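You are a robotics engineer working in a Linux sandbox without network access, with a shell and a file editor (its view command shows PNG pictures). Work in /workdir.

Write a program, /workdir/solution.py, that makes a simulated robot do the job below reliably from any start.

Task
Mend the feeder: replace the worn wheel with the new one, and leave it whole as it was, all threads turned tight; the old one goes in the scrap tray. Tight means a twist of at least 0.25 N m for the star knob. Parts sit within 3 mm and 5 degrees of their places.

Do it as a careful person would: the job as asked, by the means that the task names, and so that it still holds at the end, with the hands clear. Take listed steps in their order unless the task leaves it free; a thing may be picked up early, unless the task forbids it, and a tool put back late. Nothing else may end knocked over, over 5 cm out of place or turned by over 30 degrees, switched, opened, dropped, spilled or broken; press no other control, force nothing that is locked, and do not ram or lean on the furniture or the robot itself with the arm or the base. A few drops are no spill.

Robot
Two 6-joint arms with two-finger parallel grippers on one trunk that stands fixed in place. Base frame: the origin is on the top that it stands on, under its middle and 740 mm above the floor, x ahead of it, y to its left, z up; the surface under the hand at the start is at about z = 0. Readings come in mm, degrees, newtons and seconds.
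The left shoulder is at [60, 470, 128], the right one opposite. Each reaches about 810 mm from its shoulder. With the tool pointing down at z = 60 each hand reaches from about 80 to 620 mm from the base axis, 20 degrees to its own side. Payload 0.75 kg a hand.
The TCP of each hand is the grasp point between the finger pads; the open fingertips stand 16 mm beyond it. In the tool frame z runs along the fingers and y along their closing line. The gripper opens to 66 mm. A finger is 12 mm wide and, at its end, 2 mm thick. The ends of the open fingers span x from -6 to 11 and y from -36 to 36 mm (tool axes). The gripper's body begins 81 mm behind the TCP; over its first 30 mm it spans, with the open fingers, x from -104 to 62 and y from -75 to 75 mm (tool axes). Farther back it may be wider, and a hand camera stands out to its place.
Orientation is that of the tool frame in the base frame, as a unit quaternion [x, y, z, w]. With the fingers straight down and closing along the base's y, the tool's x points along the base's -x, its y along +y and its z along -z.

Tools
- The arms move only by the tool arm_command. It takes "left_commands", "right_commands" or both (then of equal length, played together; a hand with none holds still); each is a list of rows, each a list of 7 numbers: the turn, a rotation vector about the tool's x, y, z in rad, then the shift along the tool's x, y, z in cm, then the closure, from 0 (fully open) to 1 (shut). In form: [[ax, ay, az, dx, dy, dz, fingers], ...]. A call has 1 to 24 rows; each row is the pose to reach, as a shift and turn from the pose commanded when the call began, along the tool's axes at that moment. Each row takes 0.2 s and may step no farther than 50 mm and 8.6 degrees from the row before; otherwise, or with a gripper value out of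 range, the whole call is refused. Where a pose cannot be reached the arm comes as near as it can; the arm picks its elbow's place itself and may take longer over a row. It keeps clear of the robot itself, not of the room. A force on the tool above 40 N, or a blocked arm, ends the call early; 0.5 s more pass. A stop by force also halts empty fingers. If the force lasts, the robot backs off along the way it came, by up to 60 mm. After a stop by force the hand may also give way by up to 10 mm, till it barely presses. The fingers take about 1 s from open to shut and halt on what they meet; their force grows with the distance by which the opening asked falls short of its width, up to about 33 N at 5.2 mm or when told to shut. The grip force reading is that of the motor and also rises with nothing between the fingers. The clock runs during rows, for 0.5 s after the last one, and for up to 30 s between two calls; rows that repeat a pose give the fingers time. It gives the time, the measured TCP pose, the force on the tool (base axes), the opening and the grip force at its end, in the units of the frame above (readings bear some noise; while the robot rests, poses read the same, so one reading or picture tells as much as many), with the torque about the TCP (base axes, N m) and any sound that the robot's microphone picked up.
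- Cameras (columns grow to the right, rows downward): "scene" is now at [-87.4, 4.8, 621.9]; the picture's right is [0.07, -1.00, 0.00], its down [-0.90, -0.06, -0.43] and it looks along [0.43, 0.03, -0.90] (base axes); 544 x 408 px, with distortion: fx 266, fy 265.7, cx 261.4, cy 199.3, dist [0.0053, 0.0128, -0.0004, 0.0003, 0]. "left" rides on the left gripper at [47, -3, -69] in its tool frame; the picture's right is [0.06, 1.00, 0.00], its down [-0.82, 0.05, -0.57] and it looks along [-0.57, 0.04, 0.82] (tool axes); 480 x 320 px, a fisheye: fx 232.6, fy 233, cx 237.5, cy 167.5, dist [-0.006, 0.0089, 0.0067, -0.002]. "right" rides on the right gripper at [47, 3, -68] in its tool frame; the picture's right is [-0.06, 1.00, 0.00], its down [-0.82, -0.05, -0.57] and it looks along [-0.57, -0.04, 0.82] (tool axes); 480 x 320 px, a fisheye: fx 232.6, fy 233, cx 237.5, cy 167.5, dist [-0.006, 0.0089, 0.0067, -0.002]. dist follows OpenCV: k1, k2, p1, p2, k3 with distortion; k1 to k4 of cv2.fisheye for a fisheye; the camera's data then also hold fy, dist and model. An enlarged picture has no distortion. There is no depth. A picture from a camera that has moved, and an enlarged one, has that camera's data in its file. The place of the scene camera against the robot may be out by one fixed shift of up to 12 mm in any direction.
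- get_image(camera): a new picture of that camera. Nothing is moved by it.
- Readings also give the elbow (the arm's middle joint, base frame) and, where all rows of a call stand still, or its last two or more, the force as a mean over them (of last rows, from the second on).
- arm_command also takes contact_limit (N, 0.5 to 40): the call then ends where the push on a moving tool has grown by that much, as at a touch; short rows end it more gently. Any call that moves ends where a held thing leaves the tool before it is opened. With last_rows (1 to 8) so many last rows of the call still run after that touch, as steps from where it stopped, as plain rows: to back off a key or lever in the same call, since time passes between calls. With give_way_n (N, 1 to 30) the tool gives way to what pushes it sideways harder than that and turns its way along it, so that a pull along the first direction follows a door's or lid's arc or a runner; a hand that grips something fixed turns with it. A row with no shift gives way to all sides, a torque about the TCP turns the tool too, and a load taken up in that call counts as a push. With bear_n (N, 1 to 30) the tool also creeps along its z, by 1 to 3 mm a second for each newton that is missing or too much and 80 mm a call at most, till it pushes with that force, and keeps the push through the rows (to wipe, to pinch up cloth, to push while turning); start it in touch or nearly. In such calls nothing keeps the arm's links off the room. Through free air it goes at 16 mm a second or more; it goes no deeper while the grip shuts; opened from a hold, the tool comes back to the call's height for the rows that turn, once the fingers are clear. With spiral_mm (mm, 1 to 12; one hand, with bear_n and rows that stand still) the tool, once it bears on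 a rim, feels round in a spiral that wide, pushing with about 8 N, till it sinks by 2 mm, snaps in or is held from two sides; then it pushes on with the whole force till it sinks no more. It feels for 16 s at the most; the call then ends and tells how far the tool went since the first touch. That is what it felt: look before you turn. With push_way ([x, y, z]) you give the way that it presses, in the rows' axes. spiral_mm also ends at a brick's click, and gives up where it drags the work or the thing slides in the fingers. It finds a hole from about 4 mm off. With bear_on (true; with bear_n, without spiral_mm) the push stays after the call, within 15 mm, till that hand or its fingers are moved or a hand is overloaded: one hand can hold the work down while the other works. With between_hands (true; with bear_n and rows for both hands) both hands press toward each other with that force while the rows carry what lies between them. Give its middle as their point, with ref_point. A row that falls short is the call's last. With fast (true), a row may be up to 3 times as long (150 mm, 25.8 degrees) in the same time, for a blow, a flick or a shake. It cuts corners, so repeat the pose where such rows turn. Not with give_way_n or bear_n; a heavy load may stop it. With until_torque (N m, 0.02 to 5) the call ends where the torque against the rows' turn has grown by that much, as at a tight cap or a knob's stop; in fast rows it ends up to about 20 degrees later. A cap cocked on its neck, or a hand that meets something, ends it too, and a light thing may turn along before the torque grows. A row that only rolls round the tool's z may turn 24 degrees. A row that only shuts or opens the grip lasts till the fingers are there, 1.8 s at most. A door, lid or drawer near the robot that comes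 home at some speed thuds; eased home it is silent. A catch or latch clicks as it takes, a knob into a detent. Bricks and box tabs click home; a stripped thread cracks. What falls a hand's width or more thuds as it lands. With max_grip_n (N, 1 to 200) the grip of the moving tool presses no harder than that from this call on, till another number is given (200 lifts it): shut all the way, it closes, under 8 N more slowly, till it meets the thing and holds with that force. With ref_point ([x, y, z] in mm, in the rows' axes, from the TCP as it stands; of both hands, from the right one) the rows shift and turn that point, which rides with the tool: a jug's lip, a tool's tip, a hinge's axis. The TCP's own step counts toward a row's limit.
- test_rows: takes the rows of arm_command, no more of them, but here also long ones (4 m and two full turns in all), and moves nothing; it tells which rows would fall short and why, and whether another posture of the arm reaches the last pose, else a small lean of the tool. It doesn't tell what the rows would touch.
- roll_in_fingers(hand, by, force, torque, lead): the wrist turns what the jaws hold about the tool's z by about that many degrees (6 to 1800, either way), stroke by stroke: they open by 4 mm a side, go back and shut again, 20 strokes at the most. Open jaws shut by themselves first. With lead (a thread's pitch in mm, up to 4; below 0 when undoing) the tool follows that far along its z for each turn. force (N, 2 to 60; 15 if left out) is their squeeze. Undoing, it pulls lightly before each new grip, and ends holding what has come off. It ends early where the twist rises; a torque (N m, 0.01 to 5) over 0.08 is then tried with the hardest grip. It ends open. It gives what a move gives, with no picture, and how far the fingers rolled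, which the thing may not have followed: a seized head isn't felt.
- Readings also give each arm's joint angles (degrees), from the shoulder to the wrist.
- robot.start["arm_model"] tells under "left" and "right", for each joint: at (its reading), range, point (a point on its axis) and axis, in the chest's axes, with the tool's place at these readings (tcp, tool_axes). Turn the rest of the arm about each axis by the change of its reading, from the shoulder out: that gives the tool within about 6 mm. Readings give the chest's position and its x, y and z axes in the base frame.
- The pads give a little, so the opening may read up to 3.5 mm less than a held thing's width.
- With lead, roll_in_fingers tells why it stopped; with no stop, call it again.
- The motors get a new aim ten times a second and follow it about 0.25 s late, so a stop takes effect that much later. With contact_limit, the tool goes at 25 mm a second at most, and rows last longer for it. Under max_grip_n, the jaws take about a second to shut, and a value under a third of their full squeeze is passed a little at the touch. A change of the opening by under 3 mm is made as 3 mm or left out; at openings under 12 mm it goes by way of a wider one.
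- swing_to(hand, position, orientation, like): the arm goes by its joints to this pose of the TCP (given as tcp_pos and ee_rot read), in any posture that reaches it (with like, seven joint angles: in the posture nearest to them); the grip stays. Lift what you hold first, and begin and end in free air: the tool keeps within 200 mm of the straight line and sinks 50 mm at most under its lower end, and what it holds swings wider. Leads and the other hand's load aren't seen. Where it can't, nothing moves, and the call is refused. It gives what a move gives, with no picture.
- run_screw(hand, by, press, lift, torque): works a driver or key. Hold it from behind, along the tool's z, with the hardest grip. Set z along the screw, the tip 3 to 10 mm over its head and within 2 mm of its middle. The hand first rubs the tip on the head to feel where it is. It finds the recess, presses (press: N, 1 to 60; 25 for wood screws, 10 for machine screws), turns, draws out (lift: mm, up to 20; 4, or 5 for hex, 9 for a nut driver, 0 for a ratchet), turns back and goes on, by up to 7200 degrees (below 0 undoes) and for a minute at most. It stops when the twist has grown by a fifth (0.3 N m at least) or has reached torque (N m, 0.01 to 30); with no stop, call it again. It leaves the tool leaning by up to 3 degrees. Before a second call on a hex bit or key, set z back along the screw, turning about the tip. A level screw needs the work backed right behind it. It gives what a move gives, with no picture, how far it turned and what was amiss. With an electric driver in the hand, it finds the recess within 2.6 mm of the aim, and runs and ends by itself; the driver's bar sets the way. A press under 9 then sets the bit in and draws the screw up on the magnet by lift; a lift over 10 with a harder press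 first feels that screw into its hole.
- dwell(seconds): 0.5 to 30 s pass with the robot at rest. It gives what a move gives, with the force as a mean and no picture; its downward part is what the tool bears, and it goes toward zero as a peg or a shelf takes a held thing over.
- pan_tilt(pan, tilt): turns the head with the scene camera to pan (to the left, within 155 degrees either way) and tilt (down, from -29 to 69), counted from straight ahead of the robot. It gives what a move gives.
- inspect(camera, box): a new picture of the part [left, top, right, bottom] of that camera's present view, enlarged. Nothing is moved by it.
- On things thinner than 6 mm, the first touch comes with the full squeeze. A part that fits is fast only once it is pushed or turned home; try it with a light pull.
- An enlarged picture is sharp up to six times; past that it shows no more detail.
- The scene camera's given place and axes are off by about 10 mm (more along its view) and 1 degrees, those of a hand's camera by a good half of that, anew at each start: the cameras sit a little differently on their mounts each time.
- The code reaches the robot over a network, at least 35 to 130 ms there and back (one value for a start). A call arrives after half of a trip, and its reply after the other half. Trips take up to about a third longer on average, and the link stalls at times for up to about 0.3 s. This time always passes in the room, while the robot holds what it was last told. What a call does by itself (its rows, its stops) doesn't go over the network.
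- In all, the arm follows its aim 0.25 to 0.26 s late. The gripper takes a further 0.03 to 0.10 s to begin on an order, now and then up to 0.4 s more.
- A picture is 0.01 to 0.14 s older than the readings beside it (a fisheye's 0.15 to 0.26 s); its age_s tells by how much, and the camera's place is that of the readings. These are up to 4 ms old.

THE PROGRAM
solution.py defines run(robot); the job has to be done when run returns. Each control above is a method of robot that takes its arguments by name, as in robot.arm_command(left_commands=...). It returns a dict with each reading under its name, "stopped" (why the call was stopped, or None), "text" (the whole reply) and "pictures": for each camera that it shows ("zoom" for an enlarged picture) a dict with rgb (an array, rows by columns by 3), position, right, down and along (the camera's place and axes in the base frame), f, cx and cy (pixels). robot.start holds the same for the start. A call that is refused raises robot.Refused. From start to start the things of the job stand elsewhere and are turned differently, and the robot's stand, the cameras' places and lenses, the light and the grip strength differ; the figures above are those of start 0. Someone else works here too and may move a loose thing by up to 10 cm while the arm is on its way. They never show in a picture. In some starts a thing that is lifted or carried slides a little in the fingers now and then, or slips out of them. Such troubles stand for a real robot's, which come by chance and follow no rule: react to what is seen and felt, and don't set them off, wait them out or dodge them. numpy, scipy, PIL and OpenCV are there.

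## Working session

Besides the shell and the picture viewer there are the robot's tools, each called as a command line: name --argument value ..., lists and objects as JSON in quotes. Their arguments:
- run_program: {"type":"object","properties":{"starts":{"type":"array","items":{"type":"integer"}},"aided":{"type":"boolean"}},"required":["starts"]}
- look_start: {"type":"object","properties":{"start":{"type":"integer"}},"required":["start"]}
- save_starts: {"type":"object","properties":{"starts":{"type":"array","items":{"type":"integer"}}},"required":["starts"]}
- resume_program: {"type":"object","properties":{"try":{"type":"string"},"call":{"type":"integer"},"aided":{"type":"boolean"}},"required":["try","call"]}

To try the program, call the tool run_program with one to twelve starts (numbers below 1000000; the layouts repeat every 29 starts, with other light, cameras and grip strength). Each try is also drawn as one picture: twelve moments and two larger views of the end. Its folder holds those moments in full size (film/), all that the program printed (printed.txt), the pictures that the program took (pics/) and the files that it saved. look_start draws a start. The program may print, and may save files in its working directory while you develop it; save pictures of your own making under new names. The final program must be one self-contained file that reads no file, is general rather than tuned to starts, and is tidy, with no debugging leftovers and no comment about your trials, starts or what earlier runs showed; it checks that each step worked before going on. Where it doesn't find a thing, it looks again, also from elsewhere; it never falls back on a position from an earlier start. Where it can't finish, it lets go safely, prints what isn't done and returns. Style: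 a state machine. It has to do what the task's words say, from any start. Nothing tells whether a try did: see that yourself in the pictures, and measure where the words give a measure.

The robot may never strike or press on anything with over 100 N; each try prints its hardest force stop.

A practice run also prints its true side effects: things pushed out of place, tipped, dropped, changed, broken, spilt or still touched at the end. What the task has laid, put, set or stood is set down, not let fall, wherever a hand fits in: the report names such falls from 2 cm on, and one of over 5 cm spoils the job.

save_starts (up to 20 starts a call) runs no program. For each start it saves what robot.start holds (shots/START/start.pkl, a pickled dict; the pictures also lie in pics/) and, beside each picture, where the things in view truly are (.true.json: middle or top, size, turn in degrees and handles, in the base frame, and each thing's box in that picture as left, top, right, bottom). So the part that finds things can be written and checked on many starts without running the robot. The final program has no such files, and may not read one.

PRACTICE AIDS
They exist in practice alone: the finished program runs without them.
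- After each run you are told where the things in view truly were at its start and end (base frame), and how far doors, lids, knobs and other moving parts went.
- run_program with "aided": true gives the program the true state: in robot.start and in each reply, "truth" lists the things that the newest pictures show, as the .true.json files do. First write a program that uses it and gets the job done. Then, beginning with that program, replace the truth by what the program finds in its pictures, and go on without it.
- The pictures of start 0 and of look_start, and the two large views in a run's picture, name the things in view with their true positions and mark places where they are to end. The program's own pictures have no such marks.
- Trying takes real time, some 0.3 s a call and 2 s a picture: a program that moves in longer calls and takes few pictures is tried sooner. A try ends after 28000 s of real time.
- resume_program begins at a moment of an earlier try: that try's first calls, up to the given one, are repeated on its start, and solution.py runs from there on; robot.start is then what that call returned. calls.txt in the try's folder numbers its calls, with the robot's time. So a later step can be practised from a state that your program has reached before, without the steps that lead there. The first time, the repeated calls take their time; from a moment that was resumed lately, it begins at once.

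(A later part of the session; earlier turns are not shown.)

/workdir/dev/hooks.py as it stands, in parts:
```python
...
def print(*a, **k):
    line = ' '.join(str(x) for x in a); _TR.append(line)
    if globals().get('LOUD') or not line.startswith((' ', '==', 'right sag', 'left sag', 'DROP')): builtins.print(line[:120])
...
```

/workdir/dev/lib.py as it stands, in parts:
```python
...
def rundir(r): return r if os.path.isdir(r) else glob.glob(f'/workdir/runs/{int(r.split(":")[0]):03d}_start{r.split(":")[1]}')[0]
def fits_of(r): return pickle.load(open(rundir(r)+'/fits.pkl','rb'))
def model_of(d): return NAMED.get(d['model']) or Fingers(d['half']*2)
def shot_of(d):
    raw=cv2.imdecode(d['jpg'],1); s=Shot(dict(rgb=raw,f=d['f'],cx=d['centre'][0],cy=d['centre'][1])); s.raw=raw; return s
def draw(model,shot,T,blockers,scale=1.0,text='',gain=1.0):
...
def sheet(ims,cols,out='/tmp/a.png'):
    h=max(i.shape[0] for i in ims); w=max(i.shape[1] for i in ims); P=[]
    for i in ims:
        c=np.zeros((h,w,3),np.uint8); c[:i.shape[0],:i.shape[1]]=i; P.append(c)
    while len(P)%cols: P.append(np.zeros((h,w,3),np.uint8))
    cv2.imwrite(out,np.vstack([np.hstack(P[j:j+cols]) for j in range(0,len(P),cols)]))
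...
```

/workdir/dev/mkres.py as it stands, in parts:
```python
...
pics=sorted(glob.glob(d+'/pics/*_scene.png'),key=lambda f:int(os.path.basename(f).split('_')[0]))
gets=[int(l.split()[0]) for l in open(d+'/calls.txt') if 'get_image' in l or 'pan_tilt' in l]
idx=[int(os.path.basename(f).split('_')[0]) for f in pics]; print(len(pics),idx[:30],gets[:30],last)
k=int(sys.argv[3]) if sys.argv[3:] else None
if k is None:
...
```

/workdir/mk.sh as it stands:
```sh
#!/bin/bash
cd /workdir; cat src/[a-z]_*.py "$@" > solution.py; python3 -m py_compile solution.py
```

```bash
cd /workdir && cut -c1-220 runs/028_start0/trace.txt | grep -v "scene sees\|find [fsn]" | sed -n 12,70p
```

```text
    [505] #12 right sees bridge plate 0.73/70 off [  4.96   0.29  20.11  53.63 170.46  -5.36] sd [ 7.43 17.24  5.08  4.61  2.19  0.2 ] exp 10.0 0.4s
    [506] #13 right sees bridge plate 0.44/90 BAD off [-11.51 -29.64  27.02  -0.44   1.04   9.87] sd [0.43 0.54 1.15 0.63 0.55 0.11] exp 10.0 1.2s
    [507] #14 right sees bridge plate 0.97/206 off [ 13.21  -6.81 -15.43  -3.4   -1.84   3.8 ] sd [0.18 0.26 0.98 0.43 0.58 0.09] exp 13.0 20.5s
   [507] find bridge plate True [ 203.16 -156.5    18.85   39.78] tilt 114
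 TRUE [508] bridge plate ([205.0, -144.0, 13.0], 114) SEEN [ 194. -149.   14.] 114 next RESCUE
== [508] rescue  t=61s
   [510] travel right [ 157.37 -144.69   96.23 -140.22] miss [-2.03  2.6   1.08 -0.08 -0.34  0.02] lean 24 q [-18.  81.  45.] J7 48 stretch 424 gap 35.1
    [511] #15 right sees bridge plate 0.91/100 off [ 0.36  2.24 -0.74 -0.23 -0.19 -0.38] sd [0.3  0.26 0.97 1.07 0.72 0.31] exp 12.1 0.6s
   [512] travel right [ 166.6  -153.43   62.44 -140.61] miss [-1.33 -0.31 -2.87 -0.45 -0.08 -0.13] lean 24 q [-19.  75.  46.] J7 49 stretch 410 gap 35.1
    [513] #16 right sees bridge plate 0.90/94 off [ 0.05 -0.21 -0.55  0.63  0.05  0.18] sd [0.39 0.44 1.29 2.84 1.82 0.32] exp 9.2 0.3s
   [516] settle right [-0.23  0.45  1.85  0.02  0.07  0.1 ] F [0.5 2.7 2.7]
   [522] slide right left -0.2 push 8 [-0.52 -0.25  0.17 -0.15 -0.02 -0.31] F [0.2 1.  2.4] drag [6.2 7.1 6.8] [3.2 3.2 2.2]
   [522] settle right [-0.52 -0.25  0.17 -0.15 -0.02 -0.31] F [0.2 1.  2.4]
   [532] slide right left -0.2 push 16 [-0.16 -0.74 -0.22 -0.21 -0.    0.26] F [ 0.9  3.1 -4.7] drag [6.8 6.6 4.7] [3.2 3.2 2.2]
    [533] #17 right sees bridge plate 0.88/63 off [ 0.27 -0.06 -0.1   0.45 -0.42  0.03] sd [0.66 0.87 0.95 3.26 2.91 0.29] exp 2.0 0.1s
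   [533] see_load [-28.67   4.16 -16.18  89.92   0.11  -0.45] 179.8 gap 7.4
   [533] spot_for bridge plate [ 264.   -312.     12.74   19.47] None tilt 50 lean 40
   [534] travel right [ 239.53 -328.58   49.8  -160.  ] miss [-2.3   1.49 -0.37  0.24  0.12 -0.18] lean 40 q [ 43.  59. -45.] J7 -44 stretch 244 gap 7.4
    [535] #18 right sees bridge plate 0.99/73 off [-0.21  0.07  0.07  0.56  0.16  0.02] sd [0.36 0.89 0.85 3.43 1.42 0.38] exp 2.0 0.1s
   [535] see_load [-28.5    4.01 -16.22  89.34   0.19  -0.46] 179.8 gap 7.4
   [544] slide right left 13.3 push 5 [ -0.21  -0.46 -13.31  -0.21  -0.04   0.17] F [-3.  -3.  15.7] drag [6.8 6.6 4.7] [2.7 3.3 8.3]
== [547] survey  t=103s
   [548] travel right [ 240.2 -479.2  230.   180. ] miss [ 1.83 -0.75 -0.02  0.02  0.02  0.28] lean 0 q [-2. 92. -3.] J7 -2 stretch 354 gap 18.7
   [553] find bridge plate True [ 270.47 -319.41    0.     19.27] tilt 0
 TRUE [555] bridge plate ([275.0, -318.0, 13.0], 0) SEEN [ 269. -320.   13.] 0 next SCRAP_WHEEL
ended in State.SCRAP_WHEEL
```

```bash
cd /workdir && python3 - <<'E'
s=open('dev/mkres.py').read()
a=s.index('gets='); b=s.index('blob=')
s=s[:a]+'''gets=[int(l.split()[0]) for l in open(d+'/calls.txt') if 'get_image' in l or 'pan_tilt' in l]
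k=[i for i,g in enumerate(gets) if g>last][0]; print(k,gets[k],os.path.basename(pics[k]))
'''+s[b:]
open('dev/mkres.py','w').write(s)
E
python3 dev/mkres.py 24:3 375
```

```text
6 349 387_scene.png
154996
```

resume_program --try "024_start3" --call 375 --aided true

```text
start 3: the program ran to its end; ended at 475 s after 80 calls; force stops 0; side effects: none; picture: runs/029_start3/film.png
truly, at the start (base frame, mm): strap feeder middle [180.0, -68.0, 42.0], turned -68.0 degrees; new wheel middle [137.0, -321.0, 12.0], turned 84.0 degrees; bridge plate middle [180.0, -66.0, 73.0], turned -68.0 degrees; star knob middle [206.0, -131.0, 77.0], turned -68.0 degrees; worn wheel middle [170.0, -42.0, 46.0], turned -68.0 degrees; scrap tray top [181.0, 214.0, 4.0], turned -118.0 degrees; leaflet middle [499.0, -109.0, 133.0], turned -81.0 degrees; scrap tray middle [181.0, 214.0, 20.0], turned -118.0 degrees; supplies carton middle [540.0, -575.0, 65.0], turned -86.0 degrees
truly, at the end (base frame, mm): strap feeder middle [180.0, -68.0, 42.0], turned -68.0 degrees; new wheel middle [168.0, -225.0, 12.0], turned 92.0 degrees; bridge plate middle [316.0, -315.0, 13.0], turned -129.0 degrees; star knob middle [202.0, -255.0, 10.0], turned -157.0 degrees; worn wheel middle [170.0, -42.0, 46.0], turned -68.0 degrees; scrap tray top [181.0, 214.0, 4.0], turned -118.0 degrees; scrap tray middle [181.0, 214.0, 20.0], turned -118.0 degrees; supplies carton middle [540.0, -575.0, 65.0], turned -86.0 degrees; tape roll middle [550.0, 455.0, 24.0], turned 0.0 degrees
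ended in State.SCRAP_WHEEL
```

```bash
cd /workdir && cut -c1-200 runs/029_start3/trace.txt | grep -v "scene sees\|find [fsn]" | sed -n 1,60p; python3 dev/mkres.py 24:2 603
```

```text
== [375] recover  t=0s
== [378] survey  t=3s
   [379] travel right [ 239.8 -479.4  230.   180. ] miss [ 1.55  0.36  1.35  0.21 -0.39 -0.09] lean 0 q [ 3. 95. -2.] J7 -3 stretch 358 gap 41.2
   [392] find bridge plate False None tilt 0
 TRUE [394] bridge plate ([245.0, -102.0, 45.0], 102) SEEN None None next SEARCH
== [394] search  t=25s
   [394] hunches bridge plate [ 240. -112.   22.  114.] [ 286. -196.   22.  126.] [202. -23.  22. 114.]
   [396] travel right [ 223.52 -140.53  158.01 -120.  ] miss [-0.53  3.22  1.08  0.27 -0.03  0.07] lean 15 q [ 2. 61.  3.] J7 4 stretch 389 gap 66.1
   [397] hunches bridge plate [181. -64.  22. 114.] [ 260. -107.   22.  114.]
    [398] #13 right sees bridge plate 0.00/0 BAD off [  0.99 -12.03  16.67  -0.     0.    -6.41] sd [20. 20. 20.  5.  5.  5.] exp 10.0 0.3s
    [399] #14 right sees bridge plate 0.55/35 BAD off [   8.62   15.47  -54.73    5.14   -4.91 -179.59] sd [4.88 2.   9.1  4.2  3.78 2.25] exp 10.0 1.2s
    [400] #15 right sees bridge plate 0.12/8 BAD off [-12.26 -13.75   5.18   1.44  -4.25 177.3 ] sd [5.38 7.65 5.16 3.77 4.66 1.68] exp 10.0 0.9s
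    [401] #16 right sees bridge plate 0.82/129 off [ -19.66    2.79   13.73   62.68 -134.82    1.55] sd [0.34 0.62 1.03 0.82 0.63 0.48] exp 13.0 21.3s
   [401] find bridge plate True [ 227.39 -105.81   46.46  116.05] tilt 101
 TRUE [402] bridge plate ([245.0, -102.0, 45.0], 102) SEEN [ 240. -102.   44.] 101 next RESCUE
== [402] rescue  t=73s
   [404] travel right [ 288.64  -80.1   111.72 -154.33] miss [ 1.08  0.37 -1.8   0.04  0.15 -0.08] lean 31 q [ 17. 115.  30.] J7 30 stretch 569 gap 35.1
    [405] #17 right sees bridge plate 0.98/119 off [ 1.06  1.17  0.55 -6.54 -0.92  2.34] sd [0.2  0.2  0.3  0.57 0.78 0.19] exp 10.4 0.6s
   [406] travel right [ 265.31  -84.66   84.28 -154.44] miss [ 0.54 -2.32 -2.7  -0.36  0.23  0.07] lean 24 q [  9. 103.  32.] J7 32 stretch 540 gap 35.1
    [407] #18 right sees bridge plate 0.97/113 off [-0.49  0.11 -2.19  2.29 -1.36 -1.39] sd [0.21 0.2  0.23 0.47 0.78 0.14] exp 6.9 0.4s
   [409] settle right [ 0.08 -0.46  0.27  0.1   0.04 -0.02] F [ 7.3 12.1 -0.8]
   [414] slide right left -0.1 push 8 [ 0.28 -0.69  0.12 -0.11  0.13  0.35] F [-0.1  2.   3.6] drag [7.8 7.3 3.7] [3.7 3.  3.6]
   [414] settle right [ 0.28 -0.69  0.12 -0.11  0.13  0.35] F [-0.1  2.   3.6]
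   [425] slide right left -0.2 push 16 [-0.12 -0.93 -0.2  -0.41  0.16 -0.08] F [ 7.8 12.8 -2.3] drag [6.  7.2 7.4] [3.7 3.  3.6]
    [426] #19 right sees bridge plate 0.98/86 off [-0.47  0.23  2.99 -1.38  1.76 -1.05] sd [0.28 0.27 1.13 0.53 1.13 0.12] exp 2.0 0.2s
   [426] see_load [ 25.05  -4.65 -13.94  -1.26 -82.26  -0.1 ] -91.0 gap 24.4
   [426] spot_for bridge plate [ 312.   -312.     11.58   49.18] None tilt 42 lean 40
   [428] travel right [ 316.85 -322.14   60.35  140.  ] miss [-0.72  0.52  1.02 -0.08 -0.28  0.1 ] lean 40 q [-45.  60. 124.] J7 125 stretch 299 gap 24.4
    [429] #20 right sees bridge plate 0.98/90 off [ 0.44 -0.43 -0.16 -0.5  -0.1  -0.41] sd [0.97 0.83 0.48 1.   0.56 0.83] exp 2.0 0.1s
   [429] see_load [ 24.68  -4.6  -14.45  -1.   -81.86  -0.45] -91.1 gap 24.4
   [439] slide right left 13.1 push 5 [ -0.56  -0.65 -13.06   0.08   0.04  -0.68] F [0.6 0.3 8.7] drag [6.  7.2 7.4] [3.2 2.7 5.6]
== [442] survey  t=127s
   [443] travel right [ 239.8 -479.4  230.   180. ] miss [ 1.93  0.9  -0.04 -0.12  0.16 -0.09] lean 0 q [ 3. 95. -3.] J7 -4 stretch 358 gap 35.4
   [453] find bridge plate True [ 318.3  -310.63    0.     51.2 ] tilt 0
 TRUE [455] bridge plate ([316.0, -315.0, 13.0], 0) SEEN [ 317. -312.   13.] 0 next SCRAP_WHEEL
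ended in State.SCRAP_WHEEL
12 574 621_scene.png
145600
```

resume_program --try "024_start2" --call 603 --aided true

```text
start 2: the program ran to its end; ended at 835 s after 136 calls; force stops 0; side effects: none; picture: runs/030_start2/film.png
truly, at the start (base frame, mm): strap feeder middle [229.0, -100.0, 42.0], turned -94.0 degrees; new wheel middle [188.0, -271.0, 12.0], turned -33.0 degrees; bridge plate middle [230.0, -98.0, 73.0], turned -94.0 degrees; star knob middle [224.0, -168.0, 77.0], turned -94.0 degrees; worn wheel middle [232.0, -72.0, 46.0], turned -94.0 degrees; scrap tray top [213.0, 149.0, 4.0], turned -88.0 degrees; tape roll middle [550.0, 455.0, 24.0], turned 0.0 degrees; supplies carton middle [540.0, -575.0, 65.0], turned -86.0 degrees; leaflet middle [437.0, -110.0, 133.0], turned -92.0 degrees
truly, at the end (base frame, mm): strap feeder middle [229.0, -100.0, 42.0], turned -94.0 degrees; new wheel middle [3.0, -149.0, 12.0], turned -30.0 degrees; bridge plate middle [56.0, -299.0, 13.0], turned -178.0 degrees; star knob middle [144.0, -199.0, 10.0], turned 32.0 degrees; worn wheel middle [231.0, -72.0, 46.0], turned -96.0 degrees; scrap tray top [213.0, 149.0, 4.0], turned -88.0 degrees; tape roll middle [550.0, 455.0, 24.0], turned 0.0 degrees; supplies carton middle [540.0, -575.0, 65.0], turned -86.0 degrees; scrap tray middle [213.0, 149.0, 20.0], turned -88.0 degrees
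ended in State.SCRAP_WHEEL
```

```bash
cd /workdir && cut -c1-190 runs/030_start2/trace.txt | grep  "TRUE\|==\|Could\|spot_for\|see_load\|STOPPED\|hunches"; python3 dev/mkres.py 24:2 355
```

```text
== [603] recover  t=0s
== [606] survey  t=2s
 TRUE [618] bridge plate ([279.0, -157.0, 44.0], 176) SEEN [ 304. -151.   43.] 176 next RESCUE
== [618] rescue  t=19s
   [642] see_load [   0.11   -0.01   -6.82 -179.99    0.67    0.06] 179.8 gap 31.1
   [642] spot_for bridge plate [ 328.   -376.     25.08  -20.19] None tilt 140 lean 40
   [645] see_load [  0.29   0.01  -6.84 179.56  -0.97   0.13] 179.7 gap 31.1
== [656] survey  t=62s
 TRUE [669] bridge plate ([305.0, -373.0, 13.0], 114) SEEN None None next SEARCH
== [669] search  t=75s
   [669] hunches bridge plate [ 310. -347.   22.  162.] [ 214. -324.   22.  168.] [ 399. -386.   22.  150.]
   [672] hunches bridge plate [378. -95.  22.  84.] [421.  63.  22.  60.]
   [682] hunches bridge plate [ 325. -371.   22.  150.]
 TRUE [685] bridge plate ([305.0, -373.0, 13.0], 114) SEEN [ 320. -362.   21.] 113 next RESCUE
== [685] rescue  t=200s
   [710] see_load [ 24.7   -4.19 -14.77 -90.59   3.46   3.1 ] 179.7 gap 7.7
   [710] spot_for bridge plate [  88.   -296.     17.23    2.33] None tilt 51 lean 40
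   [713] see_load [ 24.49  -3.58 -16.04 -88.55   2.2    1.59] 179.6 gap 7.7
== [726] survey  t=257s
 TRUE [739] bridge plate ([56.0, -299.0, 13.0], 0) SEEN [  88. -296.   13.] 0 next SCRAP_WHEEL
4 329 368_scene.png
144900
```

resume_program --try "024_start2" --call 355 --aided true

```text
start 2: the program ran to its end; ended at 563 s after 152 calls; force stops 0; side effects: none; picture: runs/031_start2/film.png
truly, at the start (base frame, mm): strap feeder middle [229.0, -100.0, 42.0], turned -94.0 degrees; new wheel middle [188.0, -271.0, 12.0], turned -33.0 degrees; bridge plate middle [230.0, -98.0, 73.0], turned -94.0 degrees; star knob middle [224.0, -168.0, 77.0], turned -94.0 degrees; worn wheel middle [232.0, -72.0, 46.0], turned -94.0 degrees; scrap tray top [213.0, 149.0, 4.0], turned -88.0 degrees; tape roll middle [550.0, 455.0, 24.0], turned 0.0 degrees; supplies carton middle [540.0, -575.0, 65.0], turned -86.0 degrees; leaflet middle [437.0, -110.0, 133.0], turned -92.0 degrees
truly, at the end (base frame, mm): 
Could not pick up a fallen part: the right hand cannot go there
Could not pick up a fallen part: the right hand cannot go there
Could not pick up a fallen part: the right hand cannot go there
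ended in State.SCRAP_WHEEL
```

```bash
cd /workdir && cut -c1-190 runs/031_start2/trace.txt | grep  "TRUE\|==\|Could\|spot_for\|see_load\|STOPPED\|hunches"
```

```text
== [355] recover  t=0s
== [358] survey  t=3s
 TRUE [368] new wheel ([32.0, -337.0, 26.0], 90) SEEN None None next SEARCH
== [368] search  t=13s
   [368] hunches new wheel [  55. -324.   22.    0.]
   [372] hunches new wheel [  58. -326.   22.    0.]
 TRUE [375] new wheel ([32.0, -337.0, 26.0], 90) SEEN [  57. -331.   27.] 92 next RESCUE
== [375] rescue  t=48s
   [388] STOPPED short ["ar as the arm can: row 1 (row 1: the arm would meet the robot's body; short by 4.0 mm and 0.0 degrees)"]
   [389] STOPPED short ["ar as the arm can: row 1 (row 1: the arm would meet the robot's body; short by 4.0 mm and 0.0 degrees)"]
Could not pick up a fallen part: the right hand cannot go there
== [389] recover  t=63s
== [391] survey  t=65s
 TRUE [401] new wheel ([32.0, -337.0, 26.0], 90) SEEN [  59. -334.   27.] 88 next RESCUE
== [401] rescue  t=75s
   [415] STOPPED short ["ar as the arm can: row 1 (row 1: the arm would meet the robot's body; short by 3.0 mm and 0.0 degrees)"]
   [416] STOPPED short ["ar as the arm can: row 1 (row 1: the arm would meet the robot's body; short by 4.0 mm and 0.0 degrees)"]
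   [417] STOPPED short ["ar as the arm can: row 1 (row 1: the arm would meet the robot's body; short by 4.0 mm and 0.0 degrees)"]
Could not pick up a fallen part: the right hand cannot go there
== [417] recover  t=89s
== [419] survey  t=91s
 TRUE [430] new wheel ([32.0, -337.0, 26.0], 90) SEEN [  59. -334.   27.] 88 next RESCUE
== [430] rescue  t=103s
   [441] STOPPED short ["ar as the arm can: row 1 (row 1: the arm would meet the robot's body; short by 4.0 mm and 0.0 degrees)"]
   [442] STOPPED short ["ar as the arm can: row 1 (row 1: the arm would meet the robot's body; short by 3.0 mm and 0.0 degrees)"]
Could not pick up a fallen part: the right hand cannot go there
== [442] recover  t=116s
== [444] survey  t=117s
 TRUE [455] new wheel ([32.0, -337.0, 26.0], 90) SEEN [  59. -334.   27.] 88 next RESCUE
== [455] rescue  t=129s
   [483] see_load [ -7.95   0.06 -21.49  -3.8   50.2   -8.98] 69.7 gap 51.1
   [483] spot_for new wheel [  72.   -216.      8.27   21.43] None tilt 18 lean 32
   [486] see_load [ -7.94   0.03 -21.62  -4.59  49.86 -10.54] 63.3 gap 51.1
== [498] survey  t=178s
 TRUE [507] new wheel None SEEN [  73. -215.   12.] 0 next SCRAP_WHEEL
```

```bash
cd /workdir && sed -i 's/^SEED, DROPS, ORDER = .*/SEED, DROPS, ORDER = 1, 8, (PLATE, KNOB, NEW_WHEEL, WORN_WHEEL)/' dev/x_drop.py && ./mk.sh dev/hooks.py dev/x_drop.py && cp -r src old/src_032
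```

```text
(no output)
```

run_program --starts '[6,7,8,9,10,11]' --aided true

```text
start 6: the program ran to its end; ended at 758 s after 658 calls; force stops 0; side effects: none; picture: runs/032_start6/film.png
truly, at the start (base frame, mm): strap feeder middle [157.0, -19.0, 42.0], turned -106.0 degrees; new wheel middle [376.0, -182.0, 12.0], turned -146.0 degrees; bridge plate middle [157.0, -17.0, 73.0], turned -106.0 degrees; star knob middle [138.0, -84.0, 77.0], turned -106.0 degrees; worn wheel middle [164.0, 8.0, 46.0], turned -106.0 degrees; scrap tray top [215.0, 290.0, 4.0], turned -88.0 degrees; leaflet middle [533.0, 92.0, 133.0], turned -84.0 degrees; scrap tray middle [215.0, 290.0, 20.0], turned -88.0 degrees
truly, at the end (base frame, mm): strap feeder middle [157.0, -19.0, 42.0], turned -106.0 degrees; new wheel middle [376.0, -182.0, 12.0], turned -146.0 degrees; bridge plate middle [92.0, 137.0, 13.0], turned 93.0 degrees; star knob middle [222.0, -216.0, 10.0], turned -100.0 degrees; worn wheel middle [164.0, 8.0, 46.0], turned -106.0 degrees; scrap tray top [215.0, 290.0, 4.0], turned -88.0 degrees; scrap tray middle [215.0, 290.0, 20.0], turned -88.0 degrees; tape roll middle [600.0, 555.0, 24.0], turned 0.0 degrees
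GAVE UP on star knob

start 7: the program ran to its end; ended at 1018 s after 782 calls; force stops 0; side effects: none; picture: runs/032_start7/film.png
truly, at the start (base frame, mm): strap feeder middle [263.0, -103.0, 42.0], turned -107.0 degrees; new wheel middle [123.0, -124.0, 12.0], turned 118.0 degrees; bridge plate middle [264.0, -101.0, 73.0], turned -107.0 degrees; star knob middle [244.0, -168.0, 77.0], turned -107.0 degrees; worn wheel middle [271.0, -76.0, 46.0], turned -107.0 degrees; scrap tray top [136.0, 130.0, 4.0], turned -92.0 degrees; leaflet middle [478.0, -50.0, 133.0], turned -94.0 degrees; scrap tray middle [136.0, 130.0, 20.0], turned -92.0 degrees; supplies carton middle [540.0, -575.0, 65.0], turned -86.0 degrees
truly, at the end (base frame, mm): 
Could not pick up a fallen part: the bridge plate is not where it was
Could not pick up a fallen part: the worn wheel is not where it was
GAVE UP on worn wheel

start 8: the program ran to its end; ended at 1509 s after 875 calls; force stops 0; side effects: none; picture: runs/032_start8/film.png
truly, at the start (base frame, mm): strap feeder middle [329.0, -7.0, 42.0], turned -114.0 degrees; new wheel middle [314.0, -200.0, 12.0], turned 25.0 degrees; bridge plate middle [330.0, -5.0, 73.0], turned -114.0 degrees; star knob middle [302.0, -70.0, 77.0], turned -114.0 degrees; worn wheel middle [341.0, 18.0, 46.0], turned -114.0 degrees; scrap tray top [351.0, 217.0, 4.0], turned -97.0 degrees; scrap tray middle [351.0, 217.0, 20.0], turned -97.0 degrees; leaflet middle [557.0, 66.0, 133.0], turned -87.0 degrees
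truly, at the end (base frame, mm): strap feeder middle [329.0, -7.0, 42.0], turned -114.0 degrees; new wheel middle [302.0, -166.0, 12.0], turned -71.0 degrees; bridge plate middle [149.0, -44.0, 13.0], turned -120.0 degrees; star knob middle [261.0, -113.0, 10.0], turned 56.0 degrees; worn wheel middle [347.0, 120.0, 26.0], turned 173.0 degrees; scrap tray top [351.0, 221.0, 4.0], turned -97.0 degrees; leaflet middle [557.0, 66.0, 133.0], turned -87.0 degrees; scrap tray middle [351.0, 221.0, 20.0], turned -97.0 degrees; tape roll middle [600.0, 505.0, 24.0], turned 0.0 degrees
trouble the bridge plate is not where it was
Could not search with the hand cameras: the worn wheel is nowhere to be seen
GAVE UP on worn wheel

start 9: the program ran to its end; ended at 478 s after 366 calls; force stops 0; side effects: none; picture: runs/032_start9/film.png
truly, at the start (base frame, mm): strap feeder middle [193.0, 51.0, 42.0], turned -122.0 degrees; new wheel middle [225.0, -154.0, 12.0], turned -57.0 degrees; bridge plate middle [194.0, 53.0, 73.0], turned -122.0 degrees; star knob middle [158.0, -7.0, 77.0], turned -122.0 degrees; worn wheel middle [208.0, 75.0, 46.0], turned -122.0 degrees; scrap tray top [273.0, 308.0, 4.0], turned -89.0 degrees; leaflet middle [491.0, -34.0, 133.0], turned -93.0 degrees; scrap tray middle [273.0, 308.0, 20.0], turned -89.0 degrees
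truly, at the end (base frame, mm): strap feeder middle [193.0, 51.0, 42.0], turned -122.0 degrees; new wheel middle [225.0, -154.0, 12.0], turned -57.0 degrees; bridge plate middle [178.0, 95.0, 58.0], turned -113.0 degrees; star knob middle [92.0, -126.0, 10.0], turned -139.0 degrees; worn wheel middle [208.0, 75.0, 46.0], turned -122.0 degrees; scrap tray middle [273.0, 308.0, 20.0], turned -89.0 degrees; supplies carton middle [590.0, -475.0, 65.0], turned -86.0 degrees; leaflet middle [491.0, -34.0, 133.0], turned -93.0 degrees
Could not pick up a fallen part: the bridge plate is not where it was
GAVE UP on bridge plate

start 10: the program ran to its end; ended at 531 s after 481 calls; force stops 0; side effects: none; picture: runs/032_start10/film.png
truly, at the start (base frame, mm): strap feeder middle [183.0, -31.0, 42.0], turned -40.0 degrees; new wheel middle [283.0, -201.0, 12.0], turned 3.0 degrees; bridge plate middle [181.0, -29.0, 73.0], turned -40.0 degrees; star knob middle [235.0, -75.0, 77.0], turned -40.0 degrees; worn wheel middle [162.0, -12.0, 46.0], turned -40.0 degrees; scrap tray top [260.0, 235.0, 4.0], turned -86.0 degrees; leaflet middle [505.0, -128.0, 133.0], turned -101.0 degrees; scrap tray middle [260.0, 235.0, 20.0], turned -86.0 degrees
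truly, at the end (base frame, mm): strap feeder middle [183.0, -31.0, 42.0], turned -40.0 degrees; new wheel middle [240.0, -104.0, 56.0], turned 162.0 degrees; bridge plate middle [99.0, -220.0, 13.0], turned -26.0 degrees; star knob middle [249.0, -311.0, 10.0], turned -36.0 degrees; worn wheel middle [162.0, -12.0, 46.0], turned -40.0 degrees; scrap tray top [260.0, 235.0, 4.0], turned -86.0 degrees; leaflet middle [505.0, -128.0, 133.0], turned -101.0 degrees; scrap tray middle [260.0, 235.0, 20.0], turned -86.0 degrees; tape roll middle [600.0, 505.0, 24.0], turned 0.0 degrees
Could not pick up a fallen part: the new wheel is not where it was
GAVE UP on new wheel

start 11: the program ran to its end; ended at 925 s after 875 calls; force stops 0; side effects: none; picture: runs/032_start11/film.png
truly, at the start (base frame, mm): strap feeder middle [329.0, 21.0, 42.0], turned -62.0 degrees; new wheel middle [150.0, 40.0, 12.0], turned -136.0 degrees; bridge plate middle [328.0, 23.0, 73.0], turned -62.0 degrees; star knob middle [361.0, -39.0, 77.0], turned -62.0 degrees; worn wheel middle [315.0, 46.0, 46.0], turned -62.0 degrees; scrap tray top [242.0, 309.0, 4.0], turned -94.0 degrees; leaflet middle [563.0, -75.0, 133.0], turned -90.0 degrees; scrap tray middle [242.0, 309.0, 20.0], turned -94.0 degrees; tape roll middle [600.0, 555.0, 24.0], turned 0.0 degrees
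truly, at the end (base frame, mm): strap feeder middle [329.0, 21.0, 42.0], turned -62.0 degrees; new wheel middle [57.0, 185.0, 12.0], turned 179.0 degrees; bridge plate middle [227.0, 36.0, 13.0], turned 121.0 degrees; star knob middle [199.0, -162.0, 10.0], turned 89.0 degrees; worn wheel middle [359.0, 280.0, 12.0], turned -50.0 degrees; scrap tray top [242.0, 309.0, 4.0], turned -94.0 degrees; scrap tray middle [242.0, 309.0, 20.0], turned -94.0 degrees; supplies carton middle [590.0, -475.0, 65.0], turned -86.0 degrees; tape roll middle [600.0, 555.0, 24.0], turned 0.0 degrees
```

```bash
cd /workdir; for s in 6 7 8 9 10 11; do echo "##### $s"; cut -c1-130 runs/032_start$s/trace.txt | grep  "TRUE\|Could\|STOPPED\|DROP\|GAVE\|trouble" | sed 's/bridge plate/plate/; s/star knob/knob/'; done
```

```text
##### 6
DROP [304] plate from [116. 123.  75.]
 TRUE [316] plate ([92.0, 137.0, 13.0], 0) SEEN [105. 148.  13.] 0 next SCRAP_WHEEL
DROP [337] knob from [ 145. -110.  101.]
 TRUE [348] knob None SEEN [  72. -153.   10.] 179 next RESCUE
 TRUE [394] knob ([73.0, -278.0, 10.0], 180) SEEN [  83. -266.   10.] 179 next RESCUE
 TRUE [439] knob ([136.0, -202.0, 10.0], 180) SEEN [ 146. -190.   10.] 178 next RESCUE
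 TRUE [484] knob ([91.0, -303.0, 10.0], 180) SEEN [  99. -292.   10.] 179 next RESCUE
 TRUE [527] knob ([111.0, -186.0, 10.0], 180) SEEN [ 121. -175.   10.] 179 next RESCUE
 TRUE [575] knob None SEEN [ 234. -204.   10.] 178 next RESCUE
 TRUE [618] knob ([115.0, -261.0, 10.0], 180) SEEN [ 124. -250.   10.] 178 next RESCUE
GAVE UP on knob
##### 7
DROP [303] plate from [ 206. -163.   77.]
 TRUE [319] plate ([157.0, -166.0, 21.0], 50) SEEN [ 168. -176.   14.] 177 next RESCUE
Could not pick up a fallen part: the plate is not where it was
 TRUE [341] plate ([157.0, -166.0, 21.0], 50) SEEN None None next SEARCH
 TRUE [398] plate ([60.0, -237.0, 13.0], 0) SEEN [  73. -251.   13.] 0 next SCRAP_WHEEL
DROP [418] knob from [ 252. -236.   80.]
 TRUE [429] knob ([241.0, -252.0, 10.0], 0) SEEN [ 254. -263.   10.] 0 next SCRAP_WHEEL
DROP [450] new wheel from [ 239. -100.   88.]
 TRUE [461] new wheel ([128.0, -89.0, 12.0], 180) SEEN [ 138. -102.   12.] 0 next SCRAP_WHEEL
DROP [492] worn wheel from [151.  32.  83.]
 TRUE [505] worn wheel None SEEN [188. -14.  12.] 0 next SCRAP_WHEEL
DROP [525] plate from [ 181. -175.   69.]
 TRUE [540] plate None SEEN [ 162. -193.   21.] 5 next RESCUE
 TRUE [591] plate None SEEN [  77. -238.   13.] 0 next SCRAP_WHEEL
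DROP [611] knob from [ 252. -229.  101.]
 TRUE [623] knob None SEEN [ 327. -328.   10.] 0 next SCRAP_WHEEL
DROP [644] new wheel from [200. -94.  69.]
 TRUE [656] new wheel None SEEN [ 173. -101.   12.] 0 next SCRAP_WHEEL
DROP [676] worn wheel from [113.  44.  58.]
 TRUE [689] worn wheel None SEEN None None next SEARCH
Could not pick up a fallen part: the worn wheel is not where it was
 TRUE [745] worn wheel None SEEN None None next SEARCH
GAVE UP on worn wheel
##### 8
trouble the plate is not where it was
 TRUE [338] plate ([149.0, -44.0, 13.0], 0) SEEN [144. -39.  13.] 0 next SCRAP_WHEEL
DROP [358] knob from [268. -97. 101.]
 TRUE [376] knob ([261.0, -113.0, 10.0], 0) SEEN [ 254. -113.   10.] 0 next SCRAP_WHEEL
DROP [397] new wheel from [319. -91. 101.]
 TRUE [415] new wheel ([302.0, -166.0, 12.0], 180) SEEN [ 294. -166.   12.] 0 next SCRAP_WHEEL
DROP [448] worn wheel from [341. 167.  83.]
 TRUE [471] worn wheel ([347.0, 120.0, 26.0], 90) SEEN None None next SEARCH
Could not search with the hand cameras: the worn wheel is nowhere to be seen
 TRUE [851] worn wheel ([347.0, 120.0, 26.0], 90) SEEN None None next SEARCH
GAVE UP on worn wheel
##### 9
DROP [301] plate from [176.  40. 101.]
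 TRUE [318] plate ([178.0, 95.0, 58.0], 39) SEEN None None next SEARCH
Could not pick up a fallen part: the plate is not where it was
 TRUE [349] plate ([178.0, 95.0, 58.0], 39) SEEN None None next SEARCH
GAVE UP on plate
##### 10
DROP [321] plate from [ 124. -180.   41.]
 TRUE [332] plate ([99.0, -220.0, 13.0], 0) SEEN [ 114. -204.   13.] 0 next SCRAP_WHEEL
DROP [352] knob from [250. -58.  99.]
 TRUE [369] knob ([217.0, -96.0, 40.0], 0) SEEN None None next SEARCH
 TRUE [424] knob ([249.0, -311.0, 10.0], 0) SEEN [ 265. -295.   10.] 0 next SCRAP_WHEEL
DROP [444] new wheel from [176.   3.  88.]
 TRUE [456] new wheel ([240.0, -104.0, 56.0], 90) SEEN None None next SEARCH
Could not pick up a fallen part: the new wheel is not where it was
 TRUE [477] new wheel ([240.0, -104.0, 56.0], 90) SEEN None None next SEARCH
GAVE UP on new wheel
##### 11
DROP [349] plate from [325.  44. 101.]
 TRUE [361] plate ([214.0, 39.0, 13.0], 0) SEEN [229.  51.  13.] 0 next SCRAP_WHEEL
DROP [381] knob from [372. -46. 101.]
 TRUE [393] knob ([399.0, -182.0, 10.0], 0) SEEN [ 417. -169.   10.] 0 next SCRAP_WHEEL
DROP [416] new wheel from [227.  56.  48.]
 TRUE [428] new wheel ([177.0, 42.0, 17.0], 11) SEEN [192.  53.  17.] 11 next RESCUE
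 TRUE [483] new wheel ([89.0, 137.0, 12.0], 0) SEEN [103. 147.  12.] 0 next SCRAP_WHEEL
DROP [515] worn wheel from [267. 271.  83.]
 TRUE [527] worn wheel ([261.0, 231.0, 52.0], 0) SEEN [275. 243.  51.] 0 next RESCUE
 TRUE [577] worn wheel ([426.0, 265.0, 12.0], 0) SEEN [438. 279.  12.] 0 next SCRAP_WHEEL
DROP [599] plate from [287.  45.  88.]
 TRUE [612] plate ([226.0, 36.0, 13.0], 0) SEEN [241.  48.  13.] 0 next SCRAP_WHEEL
DROP [633] knob from [394. -87.  67.]
 TRUE [646] knob ([387.0, -185.0, 10.0], 180) SEEN [ 403. -171.   11.] 177 next RESCUE
 TRUE [700] knob ([293.0, -189.0, 18.0], 90) SEEN None None next SEARCH
 TRUE [757] knob ([199.0, -162.0, 10.0], 0) SEEN [ 216. -151.   10.] 0 next SCRAP_WHEEL
DROP [777] new wheel from [207. 109.  48.]
 TRUE [789] new wheel ([156.0, 115.0, 17.0], 11) SEEN [170. 126.  17.] 11 next RESCUE
 TRUE [842] new wheel ([57.0, 185.0, 12.0], 0) SEEN [ 71. 195.  12.] 0 next SCRAP_WHEEL
DROP [863] worn wheel from [337. 300.  58.]
 TRUE [875] worn wheel ([359.0, 280.0, 12.0], 0) SEEN [372. 293.  12.] 0 next SCRAP_WHEEL
```

```bash
cd /workdir && grep -v "scene sees\|find [fsnb]" runs/032_start6/trace.txt | cut -c1-170 | awk '/\[348\]/{p=1} p' | head -44 | grep -v "settle\|survey"; for s in 8:471 9:318 10:456; do echo "#### $s"; awk "/TRUE \[${s#*:}\]/{p=1} p" runs/032_start${s%:*}/trace.txt | cut -c1-150 | head -22; done
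```

```text
 TRUE [348] star knob None SEEN [  72. -153.   10.] 179 next RESCUE
== [348] rescue  t=477s
   [350] travel right [  34.58 -162.72   82.38 -167.37] miss [-0.51  1.46 -0.39  0.04 -0.08  0.1 ] lean 30 q [-33.  65. 119.] J7 117 stretch 325 gap 49.4
    [351] #76 right sees star knob 0.82/126 off [-0.03 -1.52 -2.82 -2.05  3.36  0.08] sd [0.33 0.12 0.37 0.47 0.6  0.58] exp 12.2 0.3s
   [352] travel right [  61.33 -156.88   52.01 -166.73] miss [ 1.26 -1.3  -2.65 -0.45 -0.03  0.03] lean 16 q [-20.  54. 101.] J7 98 stretch 319 gap 49.4
    [353] #77 right sees star knob 0.73/104 off [-0.08  0.34  1.89  0.31 -2.2  -0.57] sd [0.35 0.1  0.48 0.49 0.82 0.56] exp 9.0 0.1s
   [360] slide right left 0.5 push 8 [ 0.3  -0.67 -0.55  0.12 -0.08 -0.15] F [-1.6  0.7  4.7] drag [6.5 6.9 5.7] [4.5 3.8 3.9]
   [369] slide right left -0.3 push 16 [ 0.6  -0.53 -0.29 -0.1  -0.02  0.  ] F [-0.1 -2.5 -5.6] drag [5.8 6.4 5.8] [4.5 3.8 3.9]
    [370] #78 right sees star knob 0.55/70 off [ 0.7   0.08 -0.69 -0.66  1.17  0.8 ] sd [0.24 0.11 0.27 0.6  0.58 0.76] exp 2.0 0.4s
   [370] see_load [  -1.21    0.07   -3.54 -176.78   -2.64  -33.22] -179.2 gap 34.4
   [370] spot_for star knob [  72.   -248.     26.47  121.64] None tilt 119 lean 40
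   [372] travel right [  71.27 -246.87   51.96  -60.  ] miss [-0.61 -1.64 -0.3  -0.5  -0.24  0.09] lean 39 q [-12.  84. -14.] J7 -16 stretch 338 gap 34.4
    [373] #79 right sees star knob 0.67/82 off [-0.16  0.26  1.22  1.21  1.67  0.15] sd [0.1  0.1  0.4  0.9  0.9  0.43] exp 2.0 0.5s
   [373] see_load [ -0.67   0.06  -2.4  176.93   5.11  30.24] -178.3 gap 34.4
   [382] slide right left 13.0 push 5 [  1.13  -0.14 -12.97  -0.32  -0.09  -0.26] F [-3.1 -0.1 13.5] drag [5.8 6.4 5.8] [3.7 4.  7.1]
   [387] travel right [ 240.  -479.5  230.   180. ] miss [ 1.    0.16  1.42  0.09 -0.15 -0.05] lean 0 q [ 1. 94. -8.] J7 -3 stretch 344 gap 46.3
 TRUE [394] star knob ([73.0, -278.0, 10.0], 180) SEEN [  83. -266.   10.] 179 next RESCUE
== [394] rescue  t=538s
   [397] travel right [  58.83 -230.96   80.2   -56.21] miss [-0.22  1.31 -0.09 -0.35 -0.02 -0.04] lean 28 q [-11.  81. -18.] J7 -20 stretch 336 gap 50.3
    [398] #85 right sees star knob 0.96/133 off [-0.54 -1.22 -3.46 -0.28  0.38  0.45] sd [0.13 0.17 0.6  0.54 0.6  0.6 ] exp 13.1 0.1s
   [399] travel right [  76.54 -259.     51.43  -55.67] miss [ 0.96 -1.84 -1.51 -0.59  0.1   0.24] lean 8 q [ -5.  59. -28.] J7 -31 stretch 256 gap 50.3
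    [400] #86 right sees star knob 0.73/93 off [ 0.15  0.95  1.23  1.22 -1.19 -0.65] sd [0.11 0.15 0.67 0.98 1.24 0.86] exp 10.3 0.1s
   [407] slide right left 0.2 push 8 [ 0.32 -0.03 -0.17 -0.28 -0.08 -0.28] F [1.5 1.8 5.4] drag [5.8 6.4 5.8] [3.5 3.1 3.5]
   [415] slide right left 0.4 push 16 [ 0.18  0.86  0.37  0.11 -0.06 -0.13] F [ 0.  -0.7 -6.3] drag [5.2 6.7 6.3] [3.5 3.1 3.5]
    [416] #87 right sees star knob 0.63/77 off [ 0.01 -0.1   0.96 -3.24 -0.54  1.97] sd [0.11 0.14 0.35 0.59 0.71 0.69] exp 2.0 0.3s
   [416] see_load [   5.14   -0.03   -1.23   59.37 -162.42   -1.72] 110.0 gap 34.3
   [416] spot_for star knob [ 152.   -200.     27.29   44.89] None tilt 133 lean 40
   [417] travel right [ 150.45 -197.26   53.53  -60.  ] miss [-0.13 -0.62  0.16  0.09  0.07 -0.2 ] lean 40 q [  60.   45. -120.] J7 -117 stretch 222 gap 34.3
    [418] #88 right sees star knob 0.58/67 off [ 0.02 -0.01  0.03 -0.05 -0.1  -0.21] sd [0.21 0.32 0.18 0.58 0.62 0.98] exp 2.0 0.7s
   [418] see_load [   5.14   -0.02   -1.19   59.09 -162.67   -1.93] 109.9 gap 34.3
   [427] slide right left 13.7 push 5 [ -0.31  -1.13 -13.71  -0.4    0.11   0.04] F [-3.4 -3.4 11.6] drag [5.2 6.7 6.3] [4.3 5.  4.7]
   [432] travel right [ 240.  -479.5  230.   180. ] miss [ 2.1  -0.95  0.33 -0.03  0.08 -0.28] lean 0 q [ 1. 94. -8.] J7 -3 stretch 344 gap 46.3
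 TRUE [439] star knob ([136.0, -202.0, 10.0], 180) SEEN [ 146. -190.   10.] 178 next RESCUE
== [439] rescue  t=594s
   [441] travel right [ 108.38 -190.89   83.37  177.08] miss [-0.17  1.64 -0.04  0.02 -0.2   0.01] lean 29 q [-32.  64. 121.] J7 118 stretch 300 gap 50.3
    [442] #94 right sees star knob 0.75/110 off [ 0.68 -1.65 -2.67 -2.06  2.18  0.88] sd [0.36 0.09 0.4  0.56 0.52 0.69] exp 13.1 0.2s
   [443] travel right [ 135.39 -191.71   52.39  178.93] miss [ 0.75 -1.78 -1.95 -0.33  0.08  0.26] lean 17 q [-21.  53. 103.] J7 100 stretch 294 gap 50.3
    [444] #95 right sees star knob 0.70/105 off [ 0.69  0.38  0.32  0.35 -0.5  -0.45] sd [0.26 0.1  0.35 0.56 0.53 0.62] exp 10.2 0.3s
#### 8:471
 TRUE [471] worn wheel ([347.0, 120.0, 26.0], 90) SEEN None None next SEARCH
== [471] search  t=607s
   [471] hunches worn wheel [344.  23.  22.   0.] [313. 120.  22.   0.] [305.  19.  22.   0.]
   [473] travel left [327.25  52.2  158.01 120.  ] miss [-1.37 -0.62 -1.13  0.01 -0.15 -0.03] lean 15 q [ 3. 68. -5.] J7 3 stretch 503 gap 65.9
   [474] hunches worn wheel [ 443. -580.   22.    0.] [ 403. -576.   22.    0.]
    [475] #123 left sees worn wheel 0.29/25 BAD off [17.14 -4.67 15.38  1.18 -0.91 43.31] sd [1.81 7.52 1.86 0.77 1.45 5.  ] exp 10.0 0.3s
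    [476] #124 left sees worn wheel 0.33/20 BAD off [ 26.3    0.78  17.19   1.74   1.33 -22.98] sd [ 4.41 17.84  4.53  1.07  1.31  5.  ] exp 10.0 0.2s
    [477] #125 left sees worn wheel 0.00/0 BAD off [  0.     0.     0.    -0.     0.   -43.24] sd [20. 20. 20.  5.  5.  5.] exp 10.0 0.0s
    [478] #126 left sees worn wheel 0.00/0 BAD off [  0.    -0.     0.    -0.     0.   -43.24] sd [20. 20. 20.  5.  5.  5.] exp 10.0 0.0s
    [479] #127 left sees worn wheel 0.00/0 BAD off [  0.     0.     0.    -0.     0.   -43.24] sd [20. 20. 20.  5.  5.  5.] exp 10.0 0.0s
    [480] #128 left sees worn wheel 0.00/0 BAD off [  0.    -0.     0.    -0.     0.   -43.24] sd [20. 20. 20.  5.  5.  5.] exp 10.0 0.1s
    [481] #129 left sees worn wheel 0.18/20 BAD off [  5.99  11.55  78.57  36.73 -32.28 -75.15] sd [0.64 1.64 1.93 2.42 1.41 2.03] exp 13.0 20.1s
    [482] #130 left sees worn wheel 0.68/46 BAD off [-14.25  -7.64  23.32  37.81  25.94 100.42] sd [1.49 6.89 1.59 3.22 0.3  3.85] exp 13.0 6.9s
   [482] find worn wheel False None tilt 0
   [484] travel left [239.9 479.3 230.  180. ] miss [0.91 1.02 0.57 0.1  0.05 0.15] lean 0 q [ 1. 94. -4.] J7 3 stretch 358 gap 65.9
   [486] travel right [ 327.25   -5.54  158.01 -120.  ] miss [ 0.92  1.34 -1.32  0.17  0.16 -0.27] lean 15 q [ 4. 71. -2.] J7 -0 stretch 533 gap 65.7
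   [487] hunches worn wheel [338. 123.  22.   0.] [242. 213.  22.   0.]
    [488] #131 right sees worn wheel 0.16/5 BAD off [16.83 -4.88  2.6  -0.03  0.23 -6.96] sd [ 5.73 11.93 10.25  3.65  4.35  5.  ] exp 10.0 0.4s
    [489] #132 right sees worn wheel 0.00/0 BAD off [  0.    -0.     0.     0.    -0.   -43.24] sd [20. 20. 20.  5.  5.  5.] exp 10.0 0.1s
    [490] #133 right sees worn wheel 0.00/0 BAD off [21.75 -3.11 18.51  0.    0.   43.24] sd [20. 20. 20.  5.  5.  5.] exp 10.0 0.1s
    [491] #134 right sees worn wheel 0.00/0 BAD off [  0.     0.    -0.     0.    -0.   -43.24] sd [20. 20. 20.  5.  5.  5.] exp 10.0 0.1s
    [492] #135 right sees worn wheel 0.00/0 BAD off [  0.     0.     0.     0.    -0.   -43.24] sd [20. 20. 20.  5.  5.  5.] exp 10.0 0.0s
#### 9:318
 TRUE [318] bridge plate ([178.0, 95.0, 58.0], 39) SEEN None None next SEARCH
== [318] search  t=430s
   [318] hunches bridge plate [140.  77.  22.  72.] [190. 162.  22.  54.] [124. -19.  22.  96.]
   [320] travel left [139.61 110.31 158.01  90.  ] miss [-1.7  -2.68  0.9  -0.28 -0.08 -0.01] lean 15 q [  5.  62. -16.] J7 17 stretch 386 gap 66.0
   [321] hunches bridge plate [143.  36.  22.  66.] [ 379. -233.   22.  108.]
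    [322] #72 left sees bridge plate 0.59/50 BAD off [-21.84  22.03  16.51   3.19  -1.52  -7.52] sd [1.61 3.14 4.15 3.88 3.77 1.  ] exp 10.0 0.6s
    [323] #73 left sees bridge plate 0.13/3 BAD off [33.89 11.19 40.83 -2.77 -0.85 -1.43] sd [12.33 19.26 14.48  3.92  4.16  3.43] exp 10.0 0.4s
    [324] #74 left sees bridge plate 0.00/0 BAD off [  1.89 -19.65 -16.17  -0.03   0.01  -3.16] sd [ 7.29 17.18 11.97  4.75  4.66  4.29] exp 10.0 1.0s
    [325] #75 left sees bridge plate 0.45/27 BAD off [  -0.38    0.86  -13.88   -0.04    4.77 -173.36] sd [ 9.1  13.93  7.59  2.42  1.92  2.99] exp 10
    [326] #76 left sees bridge plate 0.00/0 BAD off [-8.83  6.41 16.17 -0.01  0.01  6.4 ] sd [10.11  3.4  13.93  4.78  4.88  4.41] exp 10.0 1.1s
    [327] #77 left sees bridge plate 0.61/66 BAD off [  4.27  32.53  36.13  50.73 152.12  26.32] sd [0.78 1.37 2.49 1.9  1.24 0.9 ] exp 13.0 18.5s
    [328] #78 left sees bridge plate 0.72/53 off [-22.41  14.52 -21.1   46.23  85.61  -5.58] sd [2.15 5.87 8.61 4.74 4.45 1.12] exp 13.0 16.4s
   [328] find bridge plate True [126.97  42.67   4.51  57.82] tilt 13
== [328] rescue  t=497s
   [330] travel left [114.14  44.09 107.7  -32.21] miss [-1.19 -0.96  0.06 -0.32 -0.22 -0.16] lean 3 q [  -3.   72. -126.] J7 128 stretch 458 gap 35.0
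    [331] #79 left sees bridge plate 0.00/0 BAD off [ 3.74  2.96  0.36 -1.85  1.04  9.37] sd [20. 20. 20.  5.  5.  5.] exp 9.6 1.0s
    [332] #80 left sees bridge plate 0.00/0 BAD off [ 3.85  2.28  0.13 -1.85  1.04  9.37] sd [20. 20. 20.  5.  5.  5.] exp 15.0 4.8s
Could not pick up a fallen part: the bridge plate is not where it was
== [332] recover  t=522s
== [335] survey  t=527s
   [337] travel left [239.9 479.6 230.  180. ] miss [ 0.94  0.06  1.95  0.05 -0.32  0.21] lean 0 q [-1. 95. -1.] J7 3 stretch 357 gap 47.0
    [339] #81 scene sees feeder 0.85/270 off [-0.05  0.03  0.02 -0.    0.    0.01] sd [0.49 0.15 0.84 0.16 0.18 0.08] exp 10.0 0.5s
#### 10:456
 TRUE [456] new wheel ([240.0, -104.0, 56.0], 90) SEEN None None next SEARCH
== [456] search  t=571s
   [456] hunches new wheel [241. -84.  22.   0.] [279. -88.  22.   0.] [ 379. -655.   22.    0.]
   [457] travel right [ 223.95 -113.26  158.01 -120.  ] miss [-0.41  1.41  0.7   0.09  0.05  0.16] lean 15 q [-4. 58.  8.] J7 7 stretch 389 gap 65.7
   [458] hunches new wheel [271. -68.  22.   0.]
    [459] #106 right sees new wheel 0.14/10 BAD off [ 1.   -7.86 -3.69  0.16  0.33  8.98] sd [4.87 2.92 7.92 4.06 4.25 4.92] exp 10.0 0.4s
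    [460] #107 right sees new wheel 0.89/145 off [ 17.57   7.89  33.59  90.94  24.46 -51.6 ] sd [0.16 0.14 0.35 0.5  1.24 0.27] exp 13.0 17.5s
   [460] find new wheel True [258.19 -76.5   55.59 -18.2 ] tilt 90
== [460] rescue  t=597s
   [461] travel right [ 240.2 -479.4  230.   180. ] miss [ 0.36 -0.83  1.36  0.05 -0.37 -0.13] lean 0 q [ -1.  94. -10.] J7 -3 stretch 343 gap 65.7
   [462] travel left [ 72. 254. 100.  90.] miss [ 0.5   1.1  -2.    0.49 -0.16  0.16] lean 1 q [ 0. 65. -3.] J7 3 stretch 277 gap 65.9
    #108 fingers 0.96/126 [ 49.65  -3.38 -73.22]
   [464] travel left [273.88 -40.47 120.96  74.59] miss [ 0.28 -0.87  0.96 -0.55 -0.01 -0.1 ] lean 40 q [ 41.  54. -70.] J7 70 stretch 493 gap 65.9
    [465] #109 left sees new wheel 0.66/107 BAD off [-13.35 -16.95  15.62  -5.9   -7.64   1.22] sd [0.14 0.31 0.16 0.98 2.82 0.48] exp 22.3 1.4s
    [466] #110 left sees new wheel 0.65/105 BAD off [-13.57 -16.74  15.41  16.94  62.88  -1.08] sd [0.14 0.32 0.17 1.29 3.92 0.52] exp 25.1 2.5s
Could not pick up a fallen part: the new wheel is not where it was
== [466] recover  t=625s
== [468] survey  t=628s
   [470] travel left [240.2 479.4 230.  180. ] miss [ 0.9  -0.5   1.5  -0.   -0.23  0.11] lean 0 q [-0. 94. -3.] J7 3 stretch 351 gap 65.9
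    [472] #111 scene sees feeder 0.91/293 off [-0.02  0.03  0.01  0.    0.    0.01] sd [0.47 0.14 0.8  0.17 0.19 0.08] exp 10.0 0.2s
   [472] find feeder True [197.6  -14.49   0.   -39.96] tilt 0
    [473] #112 scene sees scrap tray 0.86/176 off [-5.12 -3.57  9.32 -0.8  -1.29  0.01] sd [0.57 0.45 0.85 0.2  0.16 0.11] exp 10.0 0.3s
```

```bash
cd /workdir && cat > /tmp/m.py <<'E'
exec(open('/workdir/dev/lib.py').read())
ims=[]
def pic(run,cam,k):
    f=sorted(glob.glob(rundir(run)+f'/pics/*_{cam}.png'),key=lambda f:int(os.path.basename(f).split('_')[0]))[k]; im=cv2.imread(f); return cv2.resize(im,(450,round(450*im.shape[0]/im.shape[1])))
ims+=[pic('32:8','scene',-1),pic('32:9','scene',-1),pic('32:7','scene',-1)]
for run,ks in (('32:8',[129,130]),('32:9',[77,78]),('32:10',[107,109])):
    F=fits_of(run)
    for k in ks:
        d=F[k]; s=shot_of(d); ims.append(draw(model_of(d),s,d['T'],d['blockers'],450/s.raw.shape[1],f"{run} #{k} {d['share']:.2f}/{d['count']}"))
sheet(ims,3)
E
python3 /tmp/m.py
```

```text
(no output)
```

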